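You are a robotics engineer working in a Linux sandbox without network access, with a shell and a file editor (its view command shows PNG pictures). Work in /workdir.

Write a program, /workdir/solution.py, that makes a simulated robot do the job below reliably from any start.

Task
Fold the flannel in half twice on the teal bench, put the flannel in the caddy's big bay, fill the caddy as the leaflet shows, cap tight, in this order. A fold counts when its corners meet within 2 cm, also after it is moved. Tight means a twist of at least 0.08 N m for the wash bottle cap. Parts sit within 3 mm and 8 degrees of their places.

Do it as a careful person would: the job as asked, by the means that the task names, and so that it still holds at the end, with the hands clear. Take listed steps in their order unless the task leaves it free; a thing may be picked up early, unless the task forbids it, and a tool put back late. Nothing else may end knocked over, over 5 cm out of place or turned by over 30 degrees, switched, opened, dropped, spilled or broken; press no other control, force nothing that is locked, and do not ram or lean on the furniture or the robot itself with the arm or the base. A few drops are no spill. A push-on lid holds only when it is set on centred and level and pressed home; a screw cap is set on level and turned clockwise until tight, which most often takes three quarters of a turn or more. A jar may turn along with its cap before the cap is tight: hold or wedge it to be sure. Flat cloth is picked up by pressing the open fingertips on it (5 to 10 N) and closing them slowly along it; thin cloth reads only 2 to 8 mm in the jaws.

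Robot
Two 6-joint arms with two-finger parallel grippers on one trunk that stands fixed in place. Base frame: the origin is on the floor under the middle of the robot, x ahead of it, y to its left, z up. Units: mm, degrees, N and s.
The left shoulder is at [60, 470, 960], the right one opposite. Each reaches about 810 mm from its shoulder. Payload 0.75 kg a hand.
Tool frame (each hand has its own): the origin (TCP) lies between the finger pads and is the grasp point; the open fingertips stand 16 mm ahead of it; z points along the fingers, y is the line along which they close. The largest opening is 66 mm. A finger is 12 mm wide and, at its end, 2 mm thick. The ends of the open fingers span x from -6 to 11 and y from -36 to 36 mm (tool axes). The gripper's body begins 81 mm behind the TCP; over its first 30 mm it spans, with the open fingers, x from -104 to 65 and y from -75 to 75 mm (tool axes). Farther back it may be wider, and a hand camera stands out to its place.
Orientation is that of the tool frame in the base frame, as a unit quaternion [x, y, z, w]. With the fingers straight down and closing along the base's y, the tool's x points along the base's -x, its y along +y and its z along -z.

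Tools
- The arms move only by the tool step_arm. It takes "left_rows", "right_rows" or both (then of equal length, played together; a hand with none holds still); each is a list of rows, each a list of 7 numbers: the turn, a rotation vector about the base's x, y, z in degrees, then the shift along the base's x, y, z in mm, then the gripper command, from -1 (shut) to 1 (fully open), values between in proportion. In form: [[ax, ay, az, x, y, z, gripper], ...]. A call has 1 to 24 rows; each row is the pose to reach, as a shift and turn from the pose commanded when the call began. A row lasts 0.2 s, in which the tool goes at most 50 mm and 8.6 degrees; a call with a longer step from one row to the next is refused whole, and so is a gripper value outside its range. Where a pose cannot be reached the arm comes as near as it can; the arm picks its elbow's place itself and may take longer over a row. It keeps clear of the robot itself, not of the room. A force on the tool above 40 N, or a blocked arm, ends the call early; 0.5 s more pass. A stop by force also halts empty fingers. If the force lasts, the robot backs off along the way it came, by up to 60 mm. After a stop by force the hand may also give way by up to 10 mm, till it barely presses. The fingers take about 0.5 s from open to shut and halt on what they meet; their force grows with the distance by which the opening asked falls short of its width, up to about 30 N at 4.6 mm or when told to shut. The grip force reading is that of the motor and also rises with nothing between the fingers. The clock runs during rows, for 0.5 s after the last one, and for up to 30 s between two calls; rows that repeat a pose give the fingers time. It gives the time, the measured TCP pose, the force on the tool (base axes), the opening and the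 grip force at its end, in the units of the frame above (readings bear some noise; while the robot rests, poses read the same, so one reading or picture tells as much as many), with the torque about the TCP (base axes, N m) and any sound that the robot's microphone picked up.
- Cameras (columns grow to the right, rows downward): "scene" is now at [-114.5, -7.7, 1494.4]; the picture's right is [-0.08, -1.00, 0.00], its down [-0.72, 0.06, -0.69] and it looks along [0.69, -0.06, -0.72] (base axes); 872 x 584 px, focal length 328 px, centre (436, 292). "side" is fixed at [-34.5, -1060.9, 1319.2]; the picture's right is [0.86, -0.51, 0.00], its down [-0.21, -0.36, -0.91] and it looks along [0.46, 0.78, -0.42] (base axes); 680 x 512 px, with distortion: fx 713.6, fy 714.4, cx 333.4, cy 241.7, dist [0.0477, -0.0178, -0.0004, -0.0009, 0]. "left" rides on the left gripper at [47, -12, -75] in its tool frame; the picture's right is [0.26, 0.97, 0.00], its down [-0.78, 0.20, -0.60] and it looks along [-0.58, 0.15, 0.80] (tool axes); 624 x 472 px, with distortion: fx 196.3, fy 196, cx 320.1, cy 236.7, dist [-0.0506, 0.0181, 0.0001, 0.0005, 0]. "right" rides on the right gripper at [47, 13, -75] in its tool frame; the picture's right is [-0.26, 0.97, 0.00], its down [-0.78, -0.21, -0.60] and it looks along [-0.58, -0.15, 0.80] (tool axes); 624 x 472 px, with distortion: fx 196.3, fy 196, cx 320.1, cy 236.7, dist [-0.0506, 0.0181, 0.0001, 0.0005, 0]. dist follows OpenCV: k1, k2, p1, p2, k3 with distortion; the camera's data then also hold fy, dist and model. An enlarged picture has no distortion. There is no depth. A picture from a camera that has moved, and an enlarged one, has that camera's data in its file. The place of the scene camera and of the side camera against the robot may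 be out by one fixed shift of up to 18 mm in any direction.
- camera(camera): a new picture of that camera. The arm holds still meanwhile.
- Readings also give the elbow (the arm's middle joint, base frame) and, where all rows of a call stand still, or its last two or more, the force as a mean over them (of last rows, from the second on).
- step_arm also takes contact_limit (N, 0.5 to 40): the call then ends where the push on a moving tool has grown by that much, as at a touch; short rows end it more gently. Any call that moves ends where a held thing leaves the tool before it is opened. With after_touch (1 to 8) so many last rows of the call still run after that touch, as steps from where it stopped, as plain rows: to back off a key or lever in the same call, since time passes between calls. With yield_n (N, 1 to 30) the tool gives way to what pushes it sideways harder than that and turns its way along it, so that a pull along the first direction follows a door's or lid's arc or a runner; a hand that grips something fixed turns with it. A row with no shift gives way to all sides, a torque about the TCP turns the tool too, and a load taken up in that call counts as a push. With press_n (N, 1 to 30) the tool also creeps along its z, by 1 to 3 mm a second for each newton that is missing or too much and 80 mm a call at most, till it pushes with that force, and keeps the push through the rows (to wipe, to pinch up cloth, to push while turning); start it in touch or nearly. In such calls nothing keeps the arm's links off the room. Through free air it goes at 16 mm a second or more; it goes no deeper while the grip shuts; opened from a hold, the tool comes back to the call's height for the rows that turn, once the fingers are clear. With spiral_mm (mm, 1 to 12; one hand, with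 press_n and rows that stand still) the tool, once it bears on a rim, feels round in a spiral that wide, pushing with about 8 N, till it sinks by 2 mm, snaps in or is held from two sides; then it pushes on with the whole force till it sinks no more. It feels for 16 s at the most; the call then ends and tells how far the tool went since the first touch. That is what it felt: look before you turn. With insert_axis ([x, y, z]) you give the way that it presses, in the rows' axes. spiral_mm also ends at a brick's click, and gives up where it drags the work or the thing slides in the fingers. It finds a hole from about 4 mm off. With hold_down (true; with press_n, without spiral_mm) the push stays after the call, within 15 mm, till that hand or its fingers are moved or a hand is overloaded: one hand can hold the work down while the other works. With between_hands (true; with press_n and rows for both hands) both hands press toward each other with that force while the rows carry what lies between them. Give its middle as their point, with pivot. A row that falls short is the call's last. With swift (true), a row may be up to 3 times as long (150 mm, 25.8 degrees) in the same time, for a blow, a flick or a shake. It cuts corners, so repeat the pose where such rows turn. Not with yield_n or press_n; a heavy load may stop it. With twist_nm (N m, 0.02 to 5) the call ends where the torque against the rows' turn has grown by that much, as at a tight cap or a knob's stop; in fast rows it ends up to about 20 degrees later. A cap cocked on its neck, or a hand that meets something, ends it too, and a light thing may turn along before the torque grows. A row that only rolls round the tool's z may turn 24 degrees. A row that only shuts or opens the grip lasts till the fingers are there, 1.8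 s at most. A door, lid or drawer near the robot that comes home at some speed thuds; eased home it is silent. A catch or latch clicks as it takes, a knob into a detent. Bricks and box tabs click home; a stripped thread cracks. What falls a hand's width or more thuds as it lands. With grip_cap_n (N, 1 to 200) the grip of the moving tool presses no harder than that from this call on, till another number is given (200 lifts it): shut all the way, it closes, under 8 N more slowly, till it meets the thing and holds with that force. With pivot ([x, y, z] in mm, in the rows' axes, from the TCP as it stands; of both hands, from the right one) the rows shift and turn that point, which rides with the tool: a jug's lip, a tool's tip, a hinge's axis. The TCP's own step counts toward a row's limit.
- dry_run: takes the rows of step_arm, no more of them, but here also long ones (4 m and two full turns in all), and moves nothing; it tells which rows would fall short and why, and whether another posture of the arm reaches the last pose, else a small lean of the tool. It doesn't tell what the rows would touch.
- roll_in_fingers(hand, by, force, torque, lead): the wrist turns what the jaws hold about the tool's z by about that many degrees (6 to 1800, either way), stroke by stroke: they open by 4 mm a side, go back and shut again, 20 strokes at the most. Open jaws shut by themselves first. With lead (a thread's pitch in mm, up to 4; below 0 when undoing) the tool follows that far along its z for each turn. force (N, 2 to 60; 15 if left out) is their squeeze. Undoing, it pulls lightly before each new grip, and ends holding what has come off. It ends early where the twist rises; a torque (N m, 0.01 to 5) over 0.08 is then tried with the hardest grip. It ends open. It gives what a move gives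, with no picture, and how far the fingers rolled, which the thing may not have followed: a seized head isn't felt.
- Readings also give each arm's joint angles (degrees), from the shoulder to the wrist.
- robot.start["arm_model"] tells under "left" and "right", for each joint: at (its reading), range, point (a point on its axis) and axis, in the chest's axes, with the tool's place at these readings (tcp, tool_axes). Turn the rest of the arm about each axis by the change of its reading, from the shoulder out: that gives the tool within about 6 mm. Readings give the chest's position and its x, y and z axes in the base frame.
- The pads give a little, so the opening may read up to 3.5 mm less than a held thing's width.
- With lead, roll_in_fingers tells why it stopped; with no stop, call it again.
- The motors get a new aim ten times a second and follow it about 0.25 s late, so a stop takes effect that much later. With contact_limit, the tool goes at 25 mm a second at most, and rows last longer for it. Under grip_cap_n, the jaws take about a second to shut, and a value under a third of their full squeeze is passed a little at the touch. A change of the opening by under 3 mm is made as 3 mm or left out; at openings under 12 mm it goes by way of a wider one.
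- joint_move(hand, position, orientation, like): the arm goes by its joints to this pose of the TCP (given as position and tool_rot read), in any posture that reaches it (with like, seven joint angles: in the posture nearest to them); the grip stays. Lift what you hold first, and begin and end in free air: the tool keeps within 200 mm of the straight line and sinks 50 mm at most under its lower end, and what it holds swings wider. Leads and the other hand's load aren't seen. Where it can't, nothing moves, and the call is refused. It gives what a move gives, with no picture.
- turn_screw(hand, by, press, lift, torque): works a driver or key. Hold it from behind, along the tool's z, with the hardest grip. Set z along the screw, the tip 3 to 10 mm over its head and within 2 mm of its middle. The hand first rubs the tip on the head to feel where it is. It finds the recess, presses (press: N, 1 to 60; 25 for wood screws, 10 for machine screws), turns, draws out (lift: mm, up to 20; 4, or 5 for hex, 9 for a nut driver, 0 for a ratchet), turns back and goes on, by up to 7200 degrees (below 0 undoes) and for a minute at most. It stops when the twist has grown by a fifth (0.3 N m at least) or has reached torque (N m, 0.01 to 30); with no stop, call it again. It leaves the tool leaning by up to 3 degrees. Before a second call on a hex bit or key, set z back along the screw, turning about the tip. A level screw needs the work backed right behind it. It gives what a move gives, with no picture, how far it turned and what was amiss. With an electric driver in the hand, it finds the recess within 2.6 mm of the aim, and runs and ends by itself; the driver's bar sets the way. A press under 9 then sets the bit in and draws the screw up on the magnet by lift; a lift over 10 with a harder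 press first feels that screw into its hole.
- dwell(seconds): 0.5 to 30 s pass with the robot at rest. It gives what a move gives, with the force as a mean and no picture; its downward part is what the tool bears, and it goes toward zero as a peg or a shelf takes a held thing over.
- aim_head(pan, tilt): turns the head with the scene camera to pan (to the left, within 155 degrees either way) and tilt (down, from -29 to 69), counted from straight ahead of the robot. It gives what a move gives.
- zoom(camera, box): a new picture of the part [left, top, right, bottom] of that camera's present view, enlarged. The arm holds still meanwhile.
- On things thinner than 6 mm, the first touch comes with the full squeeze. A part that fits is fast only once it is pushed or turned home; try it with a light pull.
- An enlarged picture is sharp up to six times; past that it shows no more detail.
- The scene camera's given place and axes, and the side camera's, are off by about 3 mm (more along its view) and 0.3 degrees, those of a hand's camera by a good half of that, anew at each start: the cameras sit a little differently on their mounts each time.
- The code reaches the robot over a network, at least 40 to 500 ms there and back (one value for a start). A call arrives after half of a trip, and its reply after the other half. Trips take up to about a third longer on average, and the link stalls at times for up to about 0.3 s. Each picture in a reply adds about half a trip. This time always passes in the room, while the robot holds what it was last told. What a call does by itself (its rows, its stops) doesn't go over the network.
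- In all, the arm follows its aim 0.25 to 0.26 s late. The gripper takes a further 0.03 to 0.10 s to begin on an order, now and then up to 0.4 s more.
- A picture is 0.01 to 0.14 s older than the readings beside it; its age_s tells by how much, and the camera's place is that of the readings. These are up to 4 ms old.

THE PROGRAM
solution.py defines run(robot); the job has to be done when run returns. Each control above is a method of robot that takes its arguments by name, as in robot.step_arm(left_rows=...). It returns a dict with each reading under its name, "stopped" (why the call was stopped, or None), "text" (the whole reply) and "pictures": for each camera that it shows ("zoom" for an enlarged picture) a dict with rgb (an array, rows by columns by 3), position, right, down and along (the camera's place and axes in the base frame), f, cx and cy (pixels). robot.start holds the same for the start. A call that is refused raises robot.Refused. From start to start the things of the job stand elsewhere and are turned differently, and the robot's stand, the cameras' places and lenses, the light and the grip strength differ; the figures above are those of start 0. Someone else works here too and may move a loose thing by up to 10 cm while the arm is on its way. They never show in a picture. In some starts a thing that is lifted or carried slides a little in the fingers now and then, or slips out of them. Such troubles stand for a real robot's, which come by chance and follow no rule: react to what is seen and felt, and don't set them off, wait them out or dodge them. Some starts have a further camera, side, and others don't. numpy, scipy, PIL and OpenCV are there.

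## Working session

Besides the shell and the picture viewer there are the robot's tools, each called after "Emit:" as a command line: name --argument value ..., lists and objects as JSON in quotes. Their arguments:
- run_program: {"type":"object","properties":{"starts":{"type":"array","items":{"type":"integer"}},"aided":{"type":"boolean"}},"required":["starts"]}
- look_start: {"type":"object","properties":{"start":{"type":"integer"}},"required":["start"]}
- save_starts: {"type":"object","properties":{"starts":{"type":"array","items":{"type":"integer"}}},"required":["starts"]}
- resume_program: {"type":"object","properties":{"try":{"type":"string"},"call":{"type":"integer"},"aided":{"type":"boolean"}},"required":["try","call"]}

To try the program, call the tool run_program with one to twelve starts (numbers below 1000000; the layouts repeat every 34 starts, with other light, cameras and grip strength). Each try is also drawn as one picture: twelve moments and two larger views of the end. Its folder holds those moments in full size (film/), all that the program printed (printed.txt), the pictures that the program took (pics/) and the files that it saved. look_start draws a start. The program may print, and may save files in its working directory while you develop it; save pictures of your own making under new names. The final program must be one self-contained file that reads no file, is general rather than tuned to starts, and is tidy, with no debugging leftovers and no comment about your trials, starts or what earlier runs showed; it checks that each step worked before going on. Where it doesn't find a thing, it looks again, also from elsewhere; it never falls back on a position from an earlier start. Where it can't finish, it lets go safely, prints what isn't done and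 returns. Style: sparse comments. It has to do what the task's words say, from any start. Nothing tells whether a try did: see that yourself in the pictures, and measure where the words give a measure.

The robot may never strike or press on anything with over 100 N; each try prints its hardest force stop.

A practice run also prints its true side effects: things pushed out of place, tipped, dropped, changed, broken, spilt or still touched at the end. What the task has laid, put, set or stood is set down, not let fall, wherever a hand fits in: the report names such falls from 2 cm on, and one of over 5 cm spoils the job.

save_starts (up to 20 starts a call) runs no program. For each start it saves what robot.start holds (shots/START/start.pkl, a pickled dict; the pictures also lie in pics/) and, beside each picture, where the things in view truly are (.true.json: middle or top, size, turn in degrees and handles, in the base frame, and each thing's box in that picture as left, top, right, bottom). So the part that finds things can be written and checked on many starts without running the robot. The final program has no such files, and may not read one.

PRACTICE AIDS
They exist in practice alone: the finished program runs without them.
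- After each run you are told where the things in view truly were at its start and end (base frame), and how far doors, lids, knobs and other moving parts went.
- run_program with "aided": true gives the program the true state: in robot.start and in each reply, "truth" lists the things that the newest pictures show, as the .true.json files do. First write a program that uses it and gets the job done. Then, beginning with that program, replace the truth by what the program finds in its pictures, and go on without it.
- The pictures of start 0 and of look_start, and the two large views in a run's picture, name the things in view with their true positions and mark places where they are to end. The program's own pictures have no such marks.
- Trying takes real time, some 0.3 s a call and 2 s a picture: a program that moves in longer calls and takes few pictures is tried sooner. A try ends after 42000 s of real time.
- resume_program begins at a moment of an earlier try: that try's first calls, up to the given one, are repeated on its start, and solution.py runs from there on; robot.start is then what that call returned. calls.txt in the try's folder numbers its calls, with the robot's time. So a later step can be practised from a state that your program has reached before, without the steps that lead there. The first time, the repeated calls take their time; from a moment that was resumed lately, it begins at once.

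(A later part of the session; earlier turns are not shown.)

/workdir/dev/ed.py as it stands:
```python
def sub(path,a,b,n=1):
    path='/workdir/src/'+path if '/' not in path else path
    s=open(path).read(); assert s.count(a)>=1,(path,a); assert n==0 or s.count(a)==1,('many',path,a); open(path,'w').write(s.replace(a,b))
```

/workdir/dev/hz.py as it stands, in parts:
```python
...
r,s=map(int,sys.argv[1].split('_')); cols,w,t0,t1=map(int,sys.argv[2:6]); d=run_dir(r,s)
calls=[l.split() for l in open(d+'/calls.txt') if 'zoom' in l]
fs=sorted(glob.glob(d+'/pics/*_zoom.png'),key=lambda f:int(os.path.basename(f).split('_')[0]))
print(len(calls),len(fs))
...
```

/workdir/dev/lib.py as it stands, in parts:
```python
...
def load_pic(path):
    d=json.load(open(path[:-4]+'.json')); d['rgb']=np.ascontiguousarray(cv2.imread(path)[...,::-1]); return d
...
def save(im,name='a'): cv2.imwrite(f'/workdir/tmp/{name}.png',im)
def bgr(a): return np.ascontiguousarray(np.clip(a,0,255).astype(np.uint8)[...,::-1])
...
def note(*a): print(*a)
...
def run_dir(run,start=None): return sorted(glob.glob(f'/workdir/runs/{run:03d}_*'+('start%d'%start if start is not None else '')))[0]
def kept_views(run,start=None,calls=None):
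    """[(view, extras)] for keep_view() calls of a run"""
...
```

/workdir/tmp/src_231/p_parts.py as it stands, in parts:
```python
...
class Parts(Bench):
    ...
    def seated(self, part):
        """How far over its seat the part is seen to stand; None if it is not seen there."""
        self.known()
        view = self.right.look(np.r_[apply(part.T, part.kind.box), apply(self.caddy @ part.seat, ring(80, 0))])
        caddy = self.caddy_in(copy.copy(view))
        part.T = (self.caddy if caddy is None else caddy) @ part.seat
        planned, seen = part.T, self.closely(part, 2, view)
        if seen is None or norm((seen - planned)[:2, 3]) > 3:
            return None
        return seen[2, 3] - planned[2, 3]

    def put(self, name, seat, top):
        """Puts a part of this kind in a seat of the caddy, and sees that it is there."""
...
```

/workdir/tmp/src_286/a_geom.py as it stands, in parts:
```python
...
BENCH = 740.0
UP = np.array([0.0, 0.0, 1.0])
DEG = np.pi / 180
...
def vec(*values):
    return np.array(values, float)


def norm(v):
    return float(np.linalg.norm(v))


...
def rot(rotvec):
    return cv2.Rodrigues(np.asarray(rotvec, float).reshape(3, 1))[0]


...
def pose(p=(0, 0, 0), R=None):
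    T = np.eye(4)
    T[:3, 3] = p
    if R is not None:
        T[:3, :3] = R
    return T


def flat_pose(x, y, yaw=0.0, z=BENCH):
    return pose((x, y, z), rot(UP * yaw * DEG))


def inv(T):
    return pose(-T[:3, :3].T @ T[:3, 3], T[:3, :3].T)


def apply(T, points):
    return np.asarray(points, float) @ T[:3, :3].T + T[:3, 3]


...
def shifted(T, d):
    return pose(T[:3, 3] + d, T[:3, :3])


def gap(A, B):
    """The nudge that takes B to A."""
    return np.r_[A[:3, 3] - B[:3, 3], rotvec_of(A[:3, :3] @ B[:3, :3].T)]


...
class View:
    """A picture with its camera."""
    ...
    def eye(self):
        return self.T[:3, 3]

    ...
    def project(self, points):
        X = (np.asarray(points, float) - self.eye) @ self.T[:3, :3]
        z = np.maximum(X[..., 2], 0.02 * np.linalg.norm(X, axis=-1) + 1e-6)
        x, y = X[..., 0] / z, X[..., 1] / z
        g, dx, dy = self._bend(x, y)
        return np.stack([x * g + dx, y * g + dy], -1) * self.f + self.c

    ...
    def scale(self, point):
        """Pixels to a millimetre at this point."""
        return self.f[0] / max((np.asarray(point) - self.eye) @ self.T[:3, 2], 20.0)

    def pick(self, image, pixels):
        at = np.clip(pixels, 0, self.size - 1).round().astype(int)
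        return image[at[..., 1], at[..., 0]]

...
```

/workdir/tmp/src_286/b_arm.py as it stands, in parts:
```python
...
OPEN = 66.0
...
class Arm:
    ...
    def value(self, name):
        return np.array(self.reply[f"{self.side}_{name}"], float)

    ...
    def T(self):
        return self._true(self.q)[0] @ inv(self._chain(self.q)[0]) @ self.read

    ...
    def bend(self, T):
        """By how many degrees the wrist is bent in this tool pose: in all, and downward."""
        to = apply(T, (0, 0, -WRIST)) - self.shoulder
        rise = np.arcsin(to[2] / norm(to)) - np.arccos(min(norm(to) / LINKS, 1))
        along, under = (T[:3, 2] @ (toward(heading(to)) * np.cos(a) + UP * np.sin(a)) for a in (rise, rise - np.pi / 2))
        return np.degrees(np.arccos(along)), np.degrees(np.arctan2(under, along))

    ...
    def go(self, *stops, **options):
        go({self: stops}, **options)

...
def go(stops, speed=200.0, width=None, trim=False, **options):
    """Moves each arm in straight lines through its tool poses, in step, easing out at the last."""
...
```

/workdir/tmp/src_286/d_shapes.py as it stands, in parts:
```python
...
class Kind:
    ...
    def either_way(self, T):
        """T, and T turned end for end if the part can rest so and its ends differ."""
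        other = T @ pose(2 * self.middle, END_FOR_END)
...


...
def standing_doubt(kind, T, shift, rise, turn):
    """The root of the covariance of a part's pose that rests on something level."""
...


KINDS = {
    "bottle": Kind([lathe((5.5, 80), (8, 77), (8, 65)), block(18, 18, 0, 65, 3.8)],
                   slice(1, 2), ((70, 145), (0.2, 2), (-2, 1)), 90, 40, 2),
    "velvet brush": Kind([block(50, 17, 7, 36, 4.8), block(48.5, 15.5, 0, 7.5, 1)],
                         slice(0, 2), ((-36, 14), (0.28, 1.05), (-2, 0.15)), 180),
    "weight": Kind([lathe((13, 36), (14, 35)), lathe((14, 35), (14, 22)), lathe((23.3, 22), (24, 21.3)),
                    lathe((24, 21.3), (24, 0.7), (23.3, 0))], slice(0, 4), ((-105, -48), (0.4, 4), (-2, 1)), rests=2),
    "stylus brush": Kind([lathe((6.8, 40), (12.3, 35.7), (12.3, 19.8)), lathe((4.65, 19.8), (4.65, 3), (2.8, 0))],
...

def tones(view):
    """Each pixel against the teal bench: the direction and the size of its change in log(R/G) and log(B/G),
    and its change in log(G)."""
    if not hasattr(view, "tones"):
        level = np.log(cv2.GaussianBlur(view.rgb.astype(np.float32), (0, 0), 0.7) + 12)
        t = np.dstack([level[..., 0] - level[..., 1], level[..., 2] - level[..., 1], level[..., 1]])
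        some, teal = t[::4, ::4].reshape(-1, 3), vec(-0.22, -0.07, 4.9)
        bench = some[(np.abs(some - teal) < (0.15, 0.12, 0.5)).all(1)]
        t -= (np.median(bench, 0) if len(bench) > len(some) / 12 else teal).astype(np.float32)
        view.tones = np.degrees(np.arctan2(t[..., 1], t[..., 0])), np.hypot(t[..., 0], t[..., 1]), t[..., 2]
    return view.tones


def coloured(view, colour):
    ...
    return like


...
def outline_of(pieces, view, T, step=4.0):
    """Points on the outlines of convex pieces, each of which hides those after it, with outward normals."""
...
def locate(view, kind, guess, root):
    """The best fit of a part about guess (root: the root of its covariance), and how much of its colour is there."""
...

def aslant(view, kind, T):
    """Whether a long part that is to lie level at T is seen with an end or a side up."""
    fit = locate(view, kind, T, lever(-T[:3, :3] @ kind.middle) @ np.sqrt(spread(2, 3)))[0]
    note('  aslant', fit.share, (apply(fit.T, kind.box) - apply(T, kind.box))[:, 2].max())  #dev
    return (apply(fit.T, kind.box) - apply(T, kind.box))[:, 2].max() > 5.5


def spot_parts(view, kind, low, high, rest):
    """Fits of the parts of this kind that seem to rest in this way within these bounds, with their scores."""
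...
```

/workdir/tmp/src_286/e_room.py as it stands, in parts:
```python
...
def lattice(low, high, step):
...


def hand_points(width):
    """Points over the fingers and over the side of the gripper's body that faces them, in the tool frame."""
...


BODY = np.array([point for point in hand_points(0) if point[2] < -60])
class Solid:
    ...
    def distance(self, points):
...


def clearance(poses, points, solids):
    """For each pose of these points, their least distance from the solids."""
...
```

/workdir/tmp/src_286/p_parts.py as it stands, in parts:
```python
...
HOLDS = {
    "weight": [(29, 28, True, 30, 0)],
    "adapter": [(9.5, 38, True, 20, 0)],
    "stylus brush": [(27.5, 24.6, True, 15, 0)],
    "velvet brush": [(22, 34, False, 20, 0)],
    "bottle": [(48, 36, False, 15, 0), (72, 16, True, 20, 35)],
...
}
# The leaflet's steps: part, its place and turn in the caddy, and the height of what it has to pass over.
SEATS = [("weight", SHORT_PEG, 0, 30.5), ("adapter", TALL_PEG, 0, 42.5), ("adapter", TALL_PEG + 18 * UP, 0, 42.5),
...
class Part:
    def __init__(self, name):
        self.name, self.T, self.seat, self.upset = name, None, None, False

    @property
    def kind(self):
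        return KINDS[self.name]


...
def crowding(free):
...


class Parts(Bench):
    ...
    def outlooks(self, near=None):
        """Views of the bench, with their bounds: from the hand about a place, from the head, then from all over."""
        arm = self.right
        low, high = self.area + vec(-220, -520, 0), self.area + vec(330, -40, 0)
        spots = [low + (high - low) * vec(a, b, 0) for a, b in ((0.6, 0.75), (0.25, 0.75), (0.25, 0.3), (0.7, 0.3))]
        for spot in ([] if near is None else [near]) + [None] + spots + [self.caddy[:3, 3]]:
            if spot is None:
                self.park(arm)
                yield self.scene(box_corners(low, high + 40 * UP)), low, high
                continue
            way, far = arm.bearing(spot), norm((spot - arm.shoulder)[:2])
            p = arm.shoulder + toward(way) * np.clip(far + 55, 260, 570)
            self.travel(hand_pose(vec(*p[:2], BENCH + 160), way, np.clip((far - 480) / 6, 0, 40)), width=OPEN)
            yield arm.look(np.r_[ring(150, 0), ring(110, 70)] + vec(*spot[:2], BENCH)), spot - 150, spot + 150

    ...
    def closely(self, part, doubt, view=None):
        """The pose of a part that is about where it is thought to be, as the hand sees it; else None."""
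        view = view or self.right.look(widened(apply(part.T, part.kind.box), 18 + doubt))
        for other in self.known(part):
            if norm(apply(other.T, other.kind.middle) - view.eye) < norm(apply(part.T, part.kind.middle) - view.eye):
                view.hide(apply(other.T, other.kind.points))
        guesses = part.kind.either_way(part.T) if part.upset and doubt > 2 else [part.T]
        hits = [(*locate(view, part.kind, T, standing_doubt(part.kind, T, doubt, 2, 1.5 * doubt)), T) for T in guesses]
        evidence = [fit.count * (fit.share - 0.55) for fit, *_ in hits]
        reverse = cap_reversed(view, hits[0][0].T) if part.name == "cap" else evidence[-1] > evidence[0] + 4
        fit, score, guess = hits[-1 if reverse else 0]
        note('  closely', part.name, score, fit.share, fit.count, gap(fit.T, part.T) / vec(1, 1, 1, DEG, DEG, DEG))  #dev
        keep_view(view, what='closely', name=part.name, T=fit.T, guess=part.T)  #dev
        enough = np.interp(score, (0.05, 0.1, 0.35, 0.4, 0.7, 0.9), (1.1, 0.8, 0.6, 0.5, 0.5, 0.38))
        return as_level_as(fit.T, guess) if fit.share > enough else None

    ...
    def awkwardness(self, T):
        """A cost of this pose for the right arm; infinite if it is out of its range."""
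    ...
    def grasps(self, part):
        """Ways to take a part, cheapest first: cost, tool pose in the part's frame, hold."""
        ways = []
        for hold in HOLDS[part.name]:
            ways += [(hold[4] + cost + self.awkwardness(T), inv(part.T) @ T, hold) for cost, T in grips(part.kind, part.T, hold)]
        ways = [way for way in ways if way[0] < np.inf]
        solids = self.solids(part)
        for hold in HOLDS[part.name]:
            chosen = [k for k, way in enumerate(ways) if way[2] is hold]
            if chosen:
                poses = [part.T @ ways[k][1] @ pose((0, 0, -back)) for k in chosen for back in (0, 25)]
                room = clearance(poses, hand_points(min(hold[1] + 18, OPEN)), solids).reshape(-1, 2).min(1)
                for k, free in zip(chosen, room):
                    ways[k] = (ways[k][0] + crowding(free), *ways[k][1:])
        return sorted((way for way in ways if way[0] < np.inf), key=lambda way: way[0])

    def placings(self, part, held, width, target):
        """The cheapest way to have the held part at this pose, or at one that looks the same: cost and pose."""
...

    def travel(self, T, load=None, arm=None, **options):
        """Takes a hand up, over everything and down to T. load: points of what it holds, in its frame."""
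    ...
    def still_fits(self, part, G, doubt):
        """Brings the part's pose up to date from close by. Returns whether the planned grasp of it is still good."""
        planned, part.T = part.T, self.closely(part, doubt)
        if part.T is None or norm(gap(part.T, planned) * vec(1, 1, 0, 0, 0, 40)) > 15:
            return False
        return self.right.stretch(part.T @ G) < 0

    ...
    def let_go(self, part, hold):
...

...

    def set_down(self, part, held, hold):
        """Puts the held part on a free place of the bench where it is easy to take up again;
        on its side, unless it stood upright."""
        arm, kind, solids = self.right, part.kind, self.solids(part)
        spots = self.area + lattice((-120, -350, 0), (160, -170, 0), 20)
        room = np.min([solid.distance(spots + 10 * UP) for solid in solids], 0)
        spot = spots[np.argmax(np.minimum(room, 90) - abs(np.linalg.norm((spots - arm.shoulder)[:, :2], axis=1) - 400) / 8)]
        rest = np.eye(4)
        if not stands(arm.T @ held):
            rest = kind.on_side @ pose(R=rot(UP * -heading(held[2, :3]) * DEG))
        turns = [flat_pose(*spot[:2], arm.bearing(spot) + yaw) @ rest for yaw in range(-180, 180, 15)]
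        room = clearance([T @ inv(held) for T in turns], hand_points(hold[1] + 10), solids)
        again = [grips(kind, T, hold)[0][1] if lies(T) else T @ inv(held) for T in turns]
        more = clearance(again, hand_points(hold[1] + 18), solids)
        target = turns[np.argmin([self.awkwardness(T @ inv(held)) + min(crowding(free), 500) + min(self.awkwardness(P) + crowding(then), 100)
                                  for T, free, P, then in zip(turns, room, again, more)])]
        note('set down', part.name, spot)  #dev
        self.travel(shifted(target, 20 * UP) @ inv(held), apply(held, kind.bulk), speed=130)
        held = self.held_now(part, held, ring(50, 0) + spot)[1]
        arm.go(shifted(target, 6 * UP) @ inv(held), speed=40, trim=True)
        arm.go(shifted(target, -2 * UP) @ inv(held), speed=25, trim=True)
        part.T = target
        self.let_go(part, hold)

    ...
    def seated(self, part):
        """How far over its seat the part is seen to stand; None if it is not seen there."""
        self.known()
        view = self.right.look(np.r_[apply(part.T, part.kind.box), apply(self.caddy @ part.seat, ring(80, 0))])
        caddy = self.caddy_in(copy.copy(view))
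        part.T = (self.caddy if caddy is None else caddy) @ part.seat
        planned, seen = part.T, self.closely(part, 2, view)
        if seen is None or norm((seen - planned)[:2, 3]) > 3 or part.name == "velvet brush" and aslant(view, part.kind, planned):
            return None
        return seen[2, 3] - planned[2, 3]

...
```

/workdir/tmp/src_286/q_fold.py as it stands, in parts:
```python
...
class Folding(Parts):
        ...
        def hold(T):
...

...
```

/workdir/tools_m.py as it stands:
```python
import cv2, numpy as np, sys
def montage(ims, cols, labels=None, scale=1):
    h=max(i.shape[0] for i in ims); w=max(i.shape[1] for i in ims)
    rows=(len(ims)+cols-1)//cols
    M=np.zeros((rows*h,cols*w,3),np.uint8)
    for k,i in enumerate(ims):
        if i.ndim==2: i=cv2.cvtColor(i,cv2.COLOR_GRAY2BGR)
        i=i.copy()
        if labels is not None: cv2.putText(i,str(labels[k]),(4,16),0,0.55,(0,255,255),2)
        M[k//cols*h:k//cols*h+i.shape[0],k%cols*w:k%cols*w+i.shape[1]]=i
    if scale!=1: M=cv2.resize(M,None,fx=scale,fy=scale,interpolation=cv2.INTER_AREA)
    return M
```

```bash
cd /workdir; sed -n 200,333p src/b_arm.py | grep -n "def arc\|def raised\|def go\|def commands\|def settle\|def set_width" -A16 | cut -d- -f2- | head -110; cat exp/cal.py; sed -n 1,200p src/m_bench.py | grep -n "def get_ready" -A22; ls -d runs/*/ | while read d; do n=$(ls $d/view_*.pkl 2>/dev/null | wc -l); [ $n -gt 30 ] && echo -n "$(basename $d):$n "; done
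```

```text
5:    def commands(self, path, trim=False):
        """The commands that take the tool along these poses. With trim, the last move's miss is made up for."""
        q, commands = self.q, []
        if path[-1][2, 3] > self.aim[2, 3] + 8:
            self.push = 0.0
        for T in path:
            goal = self._solve(T, q, self._true)
            trend = np.clip(self.trend + (goal - q) / (0.08 * DEG), -1, 1)
            if trim and not commands:
                gain = np.where(trend * self.trend > 0, 1.0, 0.55) * vec(0.7, 0.7, 0.65, 0.45, 0.45, 0.45)
                self.bias = np.clip(self.bias + gain * (self.goal - q), -1.5 * DEG, 1.5 * DEG)
            self.bias = self.bias * np.exp(-np.abs(goal - q).max() / (40 * DEG))
            q, self.trend = goal, trend
            commands.append(self.holding(q))
        self.aim, self.goal = path[-1], q
        return commands

-
34:    def go(self, *stops, **options):
        go({self: stops}, **options)

37:    def raised(self, T, height):
        """T lifted to at least this height over the bench, and drawn in if it has to be."""
        T = shifted(T, UP * max(BENCH + height - T[2, 3], 0))
        while self.stretch(T) > 0:
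            T = shifted(T, -2 * toward(self.bearing(T[:3, 3])))
        return T

44:    def arc(self, start, end, step=130.0):
        """Poses from start to end on an arc about the shoulder, so as to stay within reach and not wind or flip the wrist."""
        def unswung(T):
            way = self.bearing(T[:3, 3])
            turn = rot(UP * -way * DEG)
            roll = wrap(facing_of(T) - way)
            return vec(way, roll), pose(turn @ (T[:3, 3] - self.shoulder), rot(UP * -roll * DEG) @ turn @ T[:3, :3])

        (a, A), (b, B) = unswung(start), unswung(end)
        count = int(max(norm(end[:3, 3] - start[:3, 3]), 3 * abs(b - a)[1], 200 * norm(gap(B, A)[3:])) / step) + 1
        poses, least = [], min(20, self.bend(start)[1] - 1, self.bend(end)[1] - 1)
        for s in np.linspace(0, 1, count + 1):
            (way, roll), T = (a + (b - a) * s) * DEG, nudged(A, gap(B, A) * s)
            T = pose(self.shoulder + rot(UP * way) @ T[:3, 3], rot(UP * (way + roll)) @ T[:3, :3])
            while self.bend(T)[1] < least:
                T[:3, :3] = rot(toward(way / DEG + 90) * 2 * DEG) @ T[:3, :3]
            poses.append(self.raised(T, -99))
-
66:    def settle(self, T, point=(0, 0, 0), within=0.8, depth=1.2, turn=1.0, tries=6):
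        """Corrects the pose until this point of the tool lies so near to where T would have it."""
        for left in range(tries, -1, -1):
            now = self.T
            miss, twist = apply(T, point) - apply(now, point), gap(T, now)[3:]
            near = norm(miss[:2]) <= within and abs(miss[2]) <= depth and norm(twist) <= turn * DEG
            note('   settle', miss, twist / DEG)  #dev
            if near or not left:
                return near
            R = rot(twist * np.clip(2 * norm(twist) / (turn * DEG) - 1, 0, 1)) @ now[:3, :3]
            miss[2] *= np.clip(2 * abs(miss[2]) / depth - 1, 0, 1)
            goal = pose(apply(now, point) + miss - R @ np.asarray(point, float), R)
            self.follow([goal], trim=True)

80:    def set_width(self, width, rows=1, **options):
        set_widths([self], width, rows, **options)


def play(moves, **options):
    """Sends commanded poses and grips, the same number for each arm."""
    arms = list(moves)
    count = len(moves[arms[0]][0])
    rows = {arm: [] for arm in arms}
    last = {arm: arm.command for arm in arms}
    for k in range(count):
        steps = {arm: gap(moves[arm][0][k], last[arm]) for arm in arms}
        parts = int(max(max(norm(d[:3]) / 49, norm(d[3:]) / (8.4 * DEG)) for d in steps.values())) + 1
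        for arm in arms:
            grip = np.broadcast_to(moves[arm][1], count)[k]
            rows[arm] += [(nudged(last[arm], steps[arm] * (i + 1) / parts), grip) for i in range(parts)]
            last[arm] = moves[arm][0][k]
-
115:def go(stops, speed=200.0, width=None, trim=False, **options):
    """Moves each arm in straight lines through its tool poses, in step, easing out at the last."""
    paths = {arm: [arm.aim] for arm in stops}
    legs = list(zip(*stops.values()))
    for leg in legs:
        steps = {arm: gap(T, paths[arm][-1]) for arm, T in zip(stops, leg)}
        shift, turn = (max(norm(d[part]) for d in steps.values()) for part in (slice(3), slice(3, 6)))
        count = int(max(shift / (0.2 * speed), turn / (min(7.5, speed / 15) * DEG))) + 1
        shares = np.arange(1, count + 1) / count
        if leg is legs[-1] and max(shift, 200 * turn) / count > 10:
            shares = np.r_[shares[:-1], 1 - 0.4 / count, 1 - 0.12 / count, 1 - 0.02 / count, 1]
        for arm, path in paths.items():
            path += [nudged(path[-1], steps[arm] * s) for s in shares]
    play({arm: (arm.commands(path[1:], trim), arm.grip_for(width)) for arm, path in paths.items()}, **options)


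131:def set_widths(arms, width, rows=1, **options):
    """Moves the fingers, over so many rows, with the arms still."""
    play({arm: ([arm.command] * rows, np.linspace(arm.grip, arm.grip_for(width), rows + 1)[1:])
          for arm in arms}, **options)
def experiment(job):
    job.get_ready()
101:    def get_ready(self):
102-        self.find_caddy()
103-        for arm in self.hands:
104-            for _ in range(3):
105-                if self.calibrate(arm):
106-                    break
107-                self.find_caddy()
108-            else:
109-                raise Trouble(f"the {arm.side} hand could not make out the caddy")
110-            self.park(arm)
111-        checkpoint(self, 'cal')  #dev
026_start9:33 031_start9:31 035_start14:45 035_start5:46 036_start1:36 036_start2:38 036_start24:35 036_start3:38 036_start4:36 040_start33:37 040_start6:40 040_start7:33 042_start14:35 044_start24:31 046_start14:33 054_start22:39 054_start5:41 054_start6:31 055_start6:32 058_start13:61 058_start5:99 058_start7:71 066_start13:43 066_start5:46 082_start13:34 082_start22:43 083_start39:74 083_start47:75 083_start63:73 102_start73:71 103_start36:39 103_start40:38 103_start41:37 103_start48:35 103_start73:44 104_start107:84 104_start35:209 104_start37:90 104_start42:78 104_start50:79 104_start58:88 104_start59:78 104_start61:77 104_start62:80 104_start75:84 104_start81:87 104_start82:85 116_start22:37 116_start24:40 116_start5:39 144_start1:46 144_start13:32 144_start28:50 144_start5:31 146_start1:31 146_start14:38 146_start28:33 146_start3:44 146_start5:31 156_start1:33 156_start13:35 156_start2:32 156_start28:32 162_start0:81 162_start12:75 162_start14:72 162_start27:86 162_start4:71 162_start7:54 162_start8:68 162_start9:67 164_start0:39 164_start14:34 164_start15:53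 164_start16:90 164_start6:76 164_start7:118 168_start0:33 168_start14:33 168_start15:63 168_start16:32 168_start2:31 168_start27:31 168_start5:31 168_start6:33 168_start7:32 168_start9:31 170_start15:58 176_start1:131 176_start10:67 176_start11:71 176_start12:72 176_start13:68 176_start17:69 176_start19:71 176_start21:81 176_start25:122 176_start3:72 176_start4:70 176_start8:72 179_start13:67 181_start13:58 182_start13:34 185_start1025:34 185_start1035:35 185_start1038:36 185_start1042:38 212_start2040:33 212_start2041:43 212_start2042:50 212_start2043:32 212_start2045:45 212_start2047:39 212_start2048:44 212_start2054:56 212_start2057:38 212_start2060:38 212_start2065:38 212_start2067:32 271_start1042:37 275_start1083:204 
```

```bash
cd /workdir/dev; cat > /tmp/t.py <<'G'
from lib import *
keep={'weight':[], 'velvet brush':[]}
for d in sorted(glob.glob('/workdir/runs/104_*')+glob.glob('/workdir/runs/162_*')+glob.glob('/workdir/runs/176_*')+glob.glob('/workdir/runs/083_*')+glob.glob('/workdir/runs/164_*')):
    r=int(os.path.basename(d)[:3]); s=int(d.split('start')[1]); calls=[]
    for f in glob.glob(d+'/view_*.pkl'):
        k=pickle.load(open(f,'rb'))
        if k.get('what')=='closely' and k.get('name') in keep: calls.append(int(f[-7:-4]))
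    if calls:
        for v,k in kept_views(r,s,calls):
            v.__dict__.pop('tones',None); keep[k['name']].append((v.__dict__,{a:k[a] for a in ('T','guess','file')}))
pickle.dump(keep,open('/tmp/close.pkl','wb')); print({k:len(v) for k,v in keep.items()})
for d,k in keep['velvet brush'][::3]:
    v=View.__new__(View); v.__dict__.update(d); T=np.array(k['T'])
    px=v.project(apply(T,lattice((-40,-14,36),(40,14,36),4))); t=tones(v)
    print(k['file'][14:],[np.percentile(v.pick(a,px),(10,50,90)).round(2).tolist() for a in t[:2]])
for n in (378,381,423,425):
    v=View(load_pic(f'/workdir/runs/286_start1111/pics/{n}_zoom.png')); t=tones(v); h,w=v.rgb.shape[:2]
    r=int(h*(0.3 if n<400 else 0.42)); sl=slice(int(w*.37),int(w*.55),4)
    print(n,t[0][r,sl].round().astype(int)); print(t[1][r,sl].round(1))
G
time python3 - < /tmp/t.py
```

```text
{'weight': 105, 'velvet brush': 133}
083_start39/view_279.pkl [[-19.29, -15.75, -12.38], [0.5, 0.55, 0.59]]
083_start39/view_322.pkl [[-18.63, -15.85, -12.67], [0.49, 0.53, 0.59]]
083_start47/view_282.pkl [[-17.54, -14.69, -9.89], [0.44, 0.52, 0.57]]
083_start63/view_276.pkl [[-17.71, -15.64, -13.28], [0.46, 0.5, 0.52]]
104_start107/view_300.pkl [[-18.11, -15.78, -12.61], [0.49, 0.54, 0.58]]
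104_start35/view_1014.pkl [[-21.09, -17.23, 4.18], [0.54, 0.61, 0.94]]
104_start35/view_1049.pkl [[4.42, 5.61, 6.63], [0.88, 0.98, 1.04]]
104_start35/view_330.pkl [[-18.5, -11.15, 4.5], [0.48, 0.57, 1.01]]
104_start35/view_346.pkl [[-17.95, -8.39, 5.42], [0.45, 0.56, 0.95]]
104_start35/view_452.pkl [[-20.2, -17.45, 4.2], [0.57, 0.61, 0.98]]
104_start35/view_497.pkl [[-20.99, -17.12, 3.92], [0.54, 0.61, 0.94]]
104_start35/view_600.pkl [[-20.22, -17.69, 4.04], [0.57, 0.62, 1.0]]
104_start35/view_651.pkl [[-20.93, -17.29, 3.91], [0.54, 0.61, 0.94]]
104_start35/view_735.pkl [[-19.83, -17.82, 3.96], [0.58, 0.62, 0.99]]
104_start35/view_792.pkl [[-20.67, -17.21, 4.24], [0.54, 0.61, 0.92]]
104_start35/view_883.pkl [[-20.43, -17.52, 4.3], [0.58, 0.62, 1.02]]
104_start35/view_925.pkl [[-20.93, -16.97, 3.88], [0.54, 0.61, 0.94]]
104_start37/view_354.pkl [[-16.27, -14.47, -12.51], [0.51, 0.55, 0.57]]
104_start42/view_292.pkl [[-16.07, -11.78, -7.28], [0.47, 0.52, 0.57]]
104_start50/view_272.pkl [[-17.14, -12.22, -6.53], [0.46, 0.52, 0.56]]
104_start50/view_322.pkl [[-19.1, -17.24, -14.03], [0.5, 0.54, 0.58]]
104_start58/view_319.pkl [[-19.03, -16.37, -13.55], [0.52, 0.56, 0.59]]
104_start59/view_295.pkl [[-14.43, -8.78, -3.51], [0.43, 0.49, 0.54]]
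104_start61/view_300.pkl [[-18.48, -15.97, -12.9], [0.5, 0.53, 0.57]]
104_start62/view_319.pkl [[-9.43, -5.85, -1.71], [0.4, 0.44, 0.47]]
104_start75/view_334.pkl [[-16.56, -13.8, -10.81], [0.48, 0.51, 0.55]]
104_start81/view_315.pkl [[-19.53, -15.02, -11.69], [0.43, 0.52, 0.57]]
104_start82/view_346.pkl [[-17.07, -13.97, -11.24], [0.46, 0.5, 0.55]]
162_start12/view_358.pkl [[-16.23, -14.58, -12.51], [0.52, 0.54, 0.57]]
162_start14/view_377.pkl [[-18.1, -15.48, -11.8], [0.49, 0.54, 0.57]]
162_start27/view_335.pkl [[-17.18, -15.01, -12.25], [0.52, 0.54, 0.56]]
162_start4/view_329.pkl [[-14.86, -10.96, -6.27], [0.45, 0.49, 0.53]]
162_start8/view_323.pkl [[-15.2, -9.55, -5.67], [0.36, 0.42, 0.51]]
162_start9/view_321.pkl [[-14.42, -10.64, -5.1], [0.46, 0.51, 0.54]]
176_start10/view_308.pkl [[-16.47, -12.53, -7.18], [0.46, 0.52, 0.57]]
176_start11/view_308.pkl [[-15.83, -11.79, -6.24], [0.47, 0.52, 0.56]]
176_start12/view_326.pkl [[-15.41, -13.98, -12.63], [0.52, 0.54, 0.57]]
176_start13/view_294.pkl [[-18.72, -14.32, -10.68], [0.47, 0.55, 0.59]]
176_start17/view_292.pkl [[-15.22, -11.4, -7.0], [0.48, 0.51, 0.56]]
176_start19/view_295.pkl [[-18.12, -15.45, -12.88], [0.52, 0.54, 0.57]]
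176_start21/view_328.pkl [[-17.26, -15.44, -13.32], [0.52, 0.55, 0.57]]
176_start3/view_310.pkl [[-15.96, -14.36, -12.93], [0.51, 0.54, 0.57]]
176_start4/view_313.pkl [[-15.1, -12.83, -10.04], [0.46, 0.52, 0.55]]
176_start8/view_324.pkl [[-16.44, 93.07, 160.64], [0.01, 0.03, 0.53]]
176_start8/view_343.pkl [[-17.53, -10.86, -3.68], [0.39, 0.47, 0.53]]
378 [ -85 -107   29   -6  -37   -9  -36  -34  -24    0    4    4    4   -6  -15  -17  -17  -17  -17  -18  -18  -19  -18  -19  -13   71  139  144 -155]
[0.  0.  0.  0.  0.  0.  0.  0.  0.  0.2 1.  1.1 1.  0.6 0.6 0.6 0.6 0.6 0.6 0.6 0.6 0.6 0.6 0.6 0.4 0.  0.  0.  0. ]
381 [-110  -45  -63  -25  -41  -35  -19  -26   -3    4    3    4    4   -7  -14  -17  -16  -17  -16  -17  -17  -17  -18  -18  -18  -17  -15  137  171]
[0.  0.  0.  0.  0.  0.  0.  0.  0.2 1.  1.1 1.  0.9 0.5 0.6 0.6 0.6 0.6 0.6 0.6 0.6 0.6 0.6 0.6 0.6 0.6 0.4 0.  0. ]
423 [-27 -29 -31 -30   1   4   3   4   4   2 -11 -15 -16 -17 -16 -17 -17 -18 -17 -17 -16 -16 -17 -17 -14 -12 -14  -8  -7]
[0.1 0.1 0.1 0.1 0.5 1.1 1.1 1.1 1.  0.7 0.6 0.6 0.6 0.6 0.6 0.6 0.6 0.6 0.6 0.6 0.6 0.6 0.6 0.6 0.6 0.5 0.5 0.2 0. ]
425 [-18 -17 -28 -25 -25   1   2   3   3   4   2  -3 -16 -20 -19 -17 -18 -18 -18 -17 -17 -18 -17 -17 -19 -17 -15 -10 -11]
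[0.1 0.  0.1 0.1 0.1 0.5 1.  1.1 1.1 1.1 0.8 0.5 0.6 0.6 0.6 0.6 0.6 0.6 0.6 0.6 0.6 0.6 0.6 0.6 0.6 0.6 0.6 0.5 0.5]
real	0m50.662s
user	0m2.647s
sys	0m2.938s
```

```bash
cd /workdir/dev; cat > /tmp/e.py <<'G'
from ed import sub
sub('d_shapes.py', "(0.4, 4), (-2, 1)), rests=2),", "(0.4, 4), (-2, 1)), rests=3),")
sub('d_shapes.py', '''}


def tones(view):''', '''}
VELVET = (-6, 16), (0.76, 4), (-2, 1)


def tones(view):''')
sub('d_shapes.py', '''def aslant(view, kind, T):''', '''def velvet_side(view, T):
    """On which side of the brush at T its velvet shows from above: 1 or -1 along its y, or 0 if it is beneath."""
    red, offsets = coloured(view, VELVET), np.arange(-17.0, 18, 2)
    strips = [view.pick(red, view.project(apply(T, lattice((-42, y, 33), (42, y, 33), 4)))).mean() for y in offsets]
    note('  velvet', max(strips), offsets[np.argmax(strips)])  #dev
    return np.sign(offsets[np.argmax(strips)]) * (max(strips) > 0.5)


def aslant(view, kind, T):''')
sub('p_parts.py', '''# The leaflet's steps''', '''# Other holds for those that have come to rest the wrong way up.
RIGHTING = {"weight": [(15.5, 48, True, 30, 0)], "velvet brush": [(28, 36, False, 20, 0)]}
# The leaflet's steps''')
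sub('p_parts.py', '''        self.name, self.T, self.seat, self.upset = name, None, None, False

    @property
    def kind(self):
        return KINDS[self.name]
''', '''        self.name, self.T, self.seat, self.upset, self.keel = name, None, None, False, 0

    @property
    def kind(self):
        return KINDS[self.name]

    @property
    def holds(self):
        wrong_way_up = self.keel or self.T[2, 2] < -0.7
        return RIGHTING[self.name] if wrong_way_up and self.name in RIGHTING else HOLDS[self.name]
''')
sub('p_parts.py', '''        for hold in HOLDS[part.name]:
            ways +=''', '''        for hold in part.holds:
            ways +=''')
sub('p_parts.py', '''        for hold in HOLDS[part.name]:
            chosen''', '''        for hold in part.holds:
            chosen''')
sub('p_parts.py', '''        enough = np.interp(score''', '''        part.keel = velvet_side(view, fit.T) if part.name == "velvet brush" else 0
        enough = np.interp(score''')
sub('p_parts.py', '''        planned, part.T = part.T, self.closely(part, doubt)
        if part.T is None or norm(''', '''        planned, holds, part.T = part.T, part.holds, self.closely(part, doubt)
        if part.T is None or part.holds is not holds or norm(''')
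sub('p_parts.py', '''        arm = self.right
        cost, target = self.placings(part, held, hold[1], self.caddy @ seat)
''', '''        arm = self.right
        if part.keel:
            return self.roll_over(part, held, hold)
        cost, target = self.placings(part, held, hold[1], self.caddy @ seat)
''')
sub('p_parts.py', '''    def set_down(self, part, held, hold):
        """Puts the held part on a free place of the bench where it is easy to take up again;
        on its side, unless it stood upright."""
        arm, kind, solids = self.right, part.kind, self.solids(part)
        spots = self.area + lattice((-120, -350, 0), (160, -170, 0), 20)
        room = np.min([solid.distance(spots + 10 * UP) for solid in solids], 0)
        spot = spots[np.argmax(np.minimum(room, 90) - abs(np.linalg.norm((spots - arm.shoulder)[:, :2], axis=1) - 400) / 8)]
        rest = np.eye(4)
''', '''    def free_spot(self, solids):
        spots = self.area + lattice((-120, -350, 0), (160, -170, 0), 20)
        room = np.min([solid.distance(spots + 10 * UP) for solid in solids], 0)
        far = np.linalg.norm((spots - self.right.shoulder)[:, :2], axis=1)
        return spots[np.argmax(np.minimum(room, 90) - abs(far - 400) / 8)]

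    def roll_over(self, part, held, hold):
        """Sets the held brush on the edge of its velvet, tipped so far that it settles on the velvet."""
        arm, kind, solids = self.right, part.kind, self.solids(part)
        tipped = pose(R=rot((-62 * part.keel * DEG, 0, 0))) @ pose(-kind.middle)
        low = min(apply(tipped, kind.points)[:, 2].min(), apply(tipped @ inv(held), BODY)[:, 2].min())
        turns = [flat_pose(*self.free_spot(solids)[:2], yaw) for yaw in range(0, 360, 15)]
        poses = [shifted(T, -low * UP) @ tipped @ inv(held) for T in turns]
        room = clearance(poses, np.r_[hand_points(OPEN), BODY - vec(0, 0, 50), apply(held, kind.bulk)], solids)
        best = np.argmin([self.awkwardness(shifted(T, 20 * UP)) + min(crowding(free), 500) for T, free in zip(poses, room)])
        note('roll over', poses[best][:3, 3], poses[best][:3, 2], low, room[best], arm.bend(poses[best]))  #dev
        self.travel(shifted(poses[best], 20 * UP), apply(held, kind.bulk), speed=130)
        arm.go(shifted(poses[best], 6 * UP), speed=40, trim=True)
        arm.go(poses[best], speed=25, trim=True)
        note('  tipped', gap(arm.T, poses[best]) / vec(1, 1, 1, DEG, DEG, DEG), arm.value('wrist_force'), np.degrees(arm.q))  #dev
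        part.T, part.keel = turns[best] @ pose((0, 10 * part.keel, 0)), 0
        self.let_go(part, hold)

    def set_down(self, part, held, hold):
        """Puts the held part on a free place of the bench where it is easy to take up again;
        on its side, unless it stood upright."""
        arm, kind, solids = self.right, part.kind, self.solids(part)
        spot, rest = self.free_spot(solids), np.eye(4)
''')
sub('p_parts.py', '''        if seen is None or norm((seen - planned)[:2, 3]) > 3 or part.name == "velvet brush" and aslant(view, part.kind, planned):
            return None
''', '''        if seen is None or norm((seen - planned)[:2, 3]) > 3:
            return None
        if part.name == "velvet brush" and (part.keel or aslant(view, part.kind, planned)):
            return None
''')
G
python3 - < /tmp/e.py
cat > /tmp/t.py <<'G'
from lib import *
import lib
keep=pickle.load(open('/tmp/close.pkl','rb'))
def mk(d):
    v=View.__new__(View); v.__dict__.update(d); return v
out=[]
lib.note=lambda *a: out.append(a)
for d,k in keep['velvet brush']:
    s=velvet_side(mk(d),np.array(k['T']))
    if out[-1][1]>0.15: print(k['file'][14:].replace('start','').replace('view_','')[:-4],'%.2f %d'%out[-1][1:],end=' | ')
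print()
kind=KINDS['weight']; E=[]
for d,k in keep['weight'][::2]:
    v=mk(d); hits=[locate(v,kind,T,standing_doubt(kind,T,6,2,9)) for T in kind.either_way(np.array(k['guess']))]
    e=[f.count*(f.share-.55) for f,_ in hits]; E.append(round(e[0]-e[1]))
print(sorted(E))
G
time python3 - < /tmp/t.py; ls ../runs/*/ck_cal.pkl | tail -30 | tr '\n' ' '
```

```text
104_35/1012 1.00 11 | 104_35/1014 1.00 11 | 104_35/1026 1.00 -15 | 104_35/1028 1.00 -15 | 104_35/1049 1.00 -15 | 104_35/330 1.00 11 | 104_35/332 1.00 13 | 104_35/344 1.00 11 | 104_35/346 1.00 13 | 104_35/400 1.00 11 | 104_35/402 1.00 11 | 104_35/452 1.00 13 | 104_35/454 1.00 11 | 104_35/495 1.00 11 | 104_35/497 1.00 11 | 104_35/552 1.00 11 | 104_35/554 1.00 11 | 104_35/600 1.00 11 | 104_35/602 1.00 11 | 104_35/649 1.00 -15 | 104_35/651 1.00 -15 | 104_35/690 1.00 -15 | 104_35/692 1.00 -15 | 104_35/735 1.00 -15 | 104_35/737 1.00 -15 | 104_35/790 1.00 -15 | 104_35/792 1.00 -15 | 104_35/834 1.00 -15 | 104_35/836 1.00 -15 | 104_35/883 1.00 -15 | 104_35/885 1.00 -15 | 104_35/923 1.00 -15 | 104_35/925 1.00 -15 | 104_35/963 1.00 -15 | 104_35/965 1.00 -15 | 
[-34, -9, -8, -6, -6, -3, 10, 14, 23, 26, 27, 27, 28, 29, 30, 30, 30, 32, 33, 33, 36, 37, 40, 40, 45, 49, 51, 51, 53, 56, 57, 60, 62, 62, 63, 65, 66, 67, 68, 69, 69, 70, 75, 75, 81, 85, 86, 88, 88, 93, 93, 104, 107]
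../runs/176_start21/ck_cal.pkl ../runs/176_start25/ck_cal.pkl ../runs/176_start3/ck_cal.pkl ../runs/176_start4/ck_cal.pkl ../runs/176_start8/ck_cal.pkl ../runs/185_start1025/ck_cal.pkl ../runs/185_start1035/ck_cal.pkl ../runs/185_start1038/ck_cal.pkl ../runs/185_start1042/ck_cal.pkl ../runs/212_start2040/ck_cal.pkl ../runs/212_start2041/ck_cal.pkl ../runs/212_start2042/ck_cal.pkl ../runs/212_start2043/ck_cal.pkl ../runs/212_start2045/ck_cal.pkl ../runs/212_start2047/ck_cal.pkl ../runs/212_start2048/ck_cal.pkl ../runs/212_start2054/ck_cal.pkl ../runs/212_start2057/ck_cal.pkl ../runs/212_start2060/ck_cal.pkl ../runs/212_start2065/ck_cal.pkl ../runs/212_start2067/ck_cal.pkl ../runs/234_start1061/ck_cal.pkl ../runs/240_start1057/ck_cal.pkl ../runs/240_start1067/ck_cal.pkl ../runs/240_start1071/ck_cal.pkl ../runs/240_start1075/ck_cal.pkl ../runs/247_start1083/ck_cal.pkl ../runs/247_start1084/ck_cal.pkl ../runs/247_start1087/ck_cal.pkl ../runs/280_start1096/ck_cal.pkl 
real	0m9.537s
user	0m9.352s
sys	0m0.360s
```

```bash
cd /workdir/dev; cat > /tmp/t.py <<'G'
from lib import *
import lib
keep=pickle.load(open('/tmp/close.pkl','rb'))
def mk(d):
    v=View.__new__(View); v.__dict__.update(d); return v
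kind=KINDS['weight']; ims=[]; L=[]
def show(v,hits,tag):
    im=bgr(v.rgb)
    for (f,s),c in zip(hits,((255,255,255),(255,0,255))):
        for p in outline_of(kind.pieces if f.T[2,2]>0 else kind.pieces[::-1],v,f.T,8)[1]: cv2.circle(im,tuple(int(a) for a in p),2,c,-1)
    c=v.project(apply(hits[0][0].T,kind.middle)); r=45*v.scale(hits[0][0].T[:3,3])
    ims.append(cv2.resize(cv2.getRectSubPix(im,(int(2*r),int(2*r)),tuple(map(float,c))),(230,230))); L.append(tag)
    print(tag,[(round(f.share,2),f.count,round(s,2),round(float(apply(f.T,kind.points)[:,2].min()-BENCH),1)) for f,s in hits])
for d,k in keep['weight']:
    v=mk(d); hits=[locate(v,kind,T,standing_doubt(kind,T,6,2,9)) for T in kind.either_way(np.array(k['guess']))]
    e=[f.count*(f.share-.55) for f,_ in hits]
    if e[0]-e[1]<8 and k['guess'][2][3]<BENCH+3: show(v,hits,k['file'][14:].replace('start','').replace('view_','')[:-4]+' %d'%(e[0]-e[1]))
d=run_dir(286,1106)
calls=[l.split() for l in open(d+'/calls.txt') if 'zoom' in l]
fs=sorted(glob.glob(d+'/pics/*_zoom.png'),key=lambda f:int(os.path.basename(f).split('_')[0]))
n=0
for c,f in zip(calls,fs):
    if 209<=int(c[0])<=245:
        v=View(load_pic(f)); z=v.T[:3,2]; p=v.eye+z*(BENCH-v.eye[2])/z[2]
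        H=[spot_parts(v,kind,p-200,p+200,r) for r in kind.rests]
        print(c[0],v.eye[2].round(),[[(round(s,2),round(g.share,2),g.count) for s,g in h][:2] for h in H])
        allh=sum(H,[])
        if allh and v.eye[2]<1200:
            T=max(allh,key=lambda h:h[0]+1.5*h[1].share)[1].T; T=flat_pose(*apply(T,kind.middle)[:2])
            show(v,[locate(v,kind,T,standing_doubt(kind,T,6,6,9)) for T in kind.either_way(T)],c[0])
save(montage(ims,7,L,1.0))
G
time python3 - < /tmp/t.py
```

```text
083_47/194 -6 [(0.7, 262, 0.68, -2.9), (0.9, 131, 0.71, -16.8)]
104_107/223 -8 [(0.7, 258, 0.66, -3.7), (0.91, 128, 0.72, -17.6)]
104_37/277 -8 [(0.6, 218, 0.7, -3.4), (0.73, 111, 0.68, -17.0)]
104_42/227 -33 [(0.64, 239, 0.7, -4.1), (0.95, 139, 0.66, -17.9)]
104_61/225 -8 [(0.73, 275, 0.73, -4.1), (0.95, 142, 0.71, -18.1)]
104_62/223 -34 [(0.6, 225, 0.65, -4.0), (0.9, 132, 0.67, -17.3)]
104_82/272 -11 [(0.68, 252, 0.66, -4.1), (0.89, 127, 0.71, -17.7)]
162_27/251 0 [(0.0, 0, np.float64(0.0), -0.2), (0.0, 0, np.float64(0.0), 0.0)]
162_27/257 -5 [(0.72, 267, 0.71, -4.2), (0.94, 132, 0.71, -18.2)]
162_7/247 -6 [(0.73, 277, 0.76, -3.4), (0.95, 142, 0.71, -17.4)]
162_9/256 -13 [(0.66, 250, 0.73, -4.4), (0.87, 129, 0.74, -18.1)]
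176_10/229 -5 [(0.69, 261, 0.74, -2.3), (0.88, 130, 0.72, -16.2)]
176_13/223 -5 [(0.69, 262, 0.7, -3.6), (0.88, 129, 0.72, -17.6)]
176_25/220 -2 [(0.68, 257, 0.68, -4.1), (0.84, 127, 0.76, -18.1)]
209 972.0 [[], [], []]
211 1490.0 [[], [], []]
213 905.0 [[], [], [(0.56, 0.7, 106)]]
213 [(0.46, 174, 0.85, 8.0), (0.82, 124, 0.88, -5.9)]
215 972.0 [[], [], [(0.94, 0.44, 48)]]
215 [(0.63, 109, 0.87, 6.1), (1.0, 106, 0.89, -7.6)]
217 1490.0 [[], [], []]
219 905.0 [[], [], []]
221 975.0 [[(0.54, 0.39, 64)], [], [(0.93, 0.51, 54)]]
221 [(0.64, 107, 0.86, 6.4), (1.0, 103, 0.89, -7.3)]
223 1490.0 [[], [], []]
225 906.0 [[], [], [(0.58, 0.72, 109)]]
225 [(0.45, 166, 0.88, 8.1), (0.78, 119, 0.89, -5.7)]
227 972.0 [[], [], [(0.95, 0.47, 50)]]
227 [(0.62, 105, 0.87, 6.1), (1.0, 104, 0.9, -7.5)]
229 1490.0 [[], [], []]
231 905.0 [[], [], []]
233 972.0 [[], [], [(0.94, 0.43, 47)]]
233 [(0.62, 107, 0.83, 6.0), (1.0, 106, 0.9, -7.6)]
235 1490.0 [[], [], []]
237 906.0 [[], [], [(0.57, 0.72, 110)]]
237 [(0.42, 159, 0.87, 8.0), (0.78, 118, 0.91, -5.6)]
239 973.0 [[], [], [(0.92, 0.51, 55)]]
239 [(0.62, 104, 0.83, 6.1), (1.0, 104, 0.92, -7.4)]
241 1490.0 [[], [], []]
243 905.0 [[], [], [(0.57, 0.72, 110)]]
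243 [(0.49, 191, 0.85, 9.1), (0.79, 119, 0.89, -5.9)]
real	0m22.340s
user	0m22.171s
sys	0m0.360s
```

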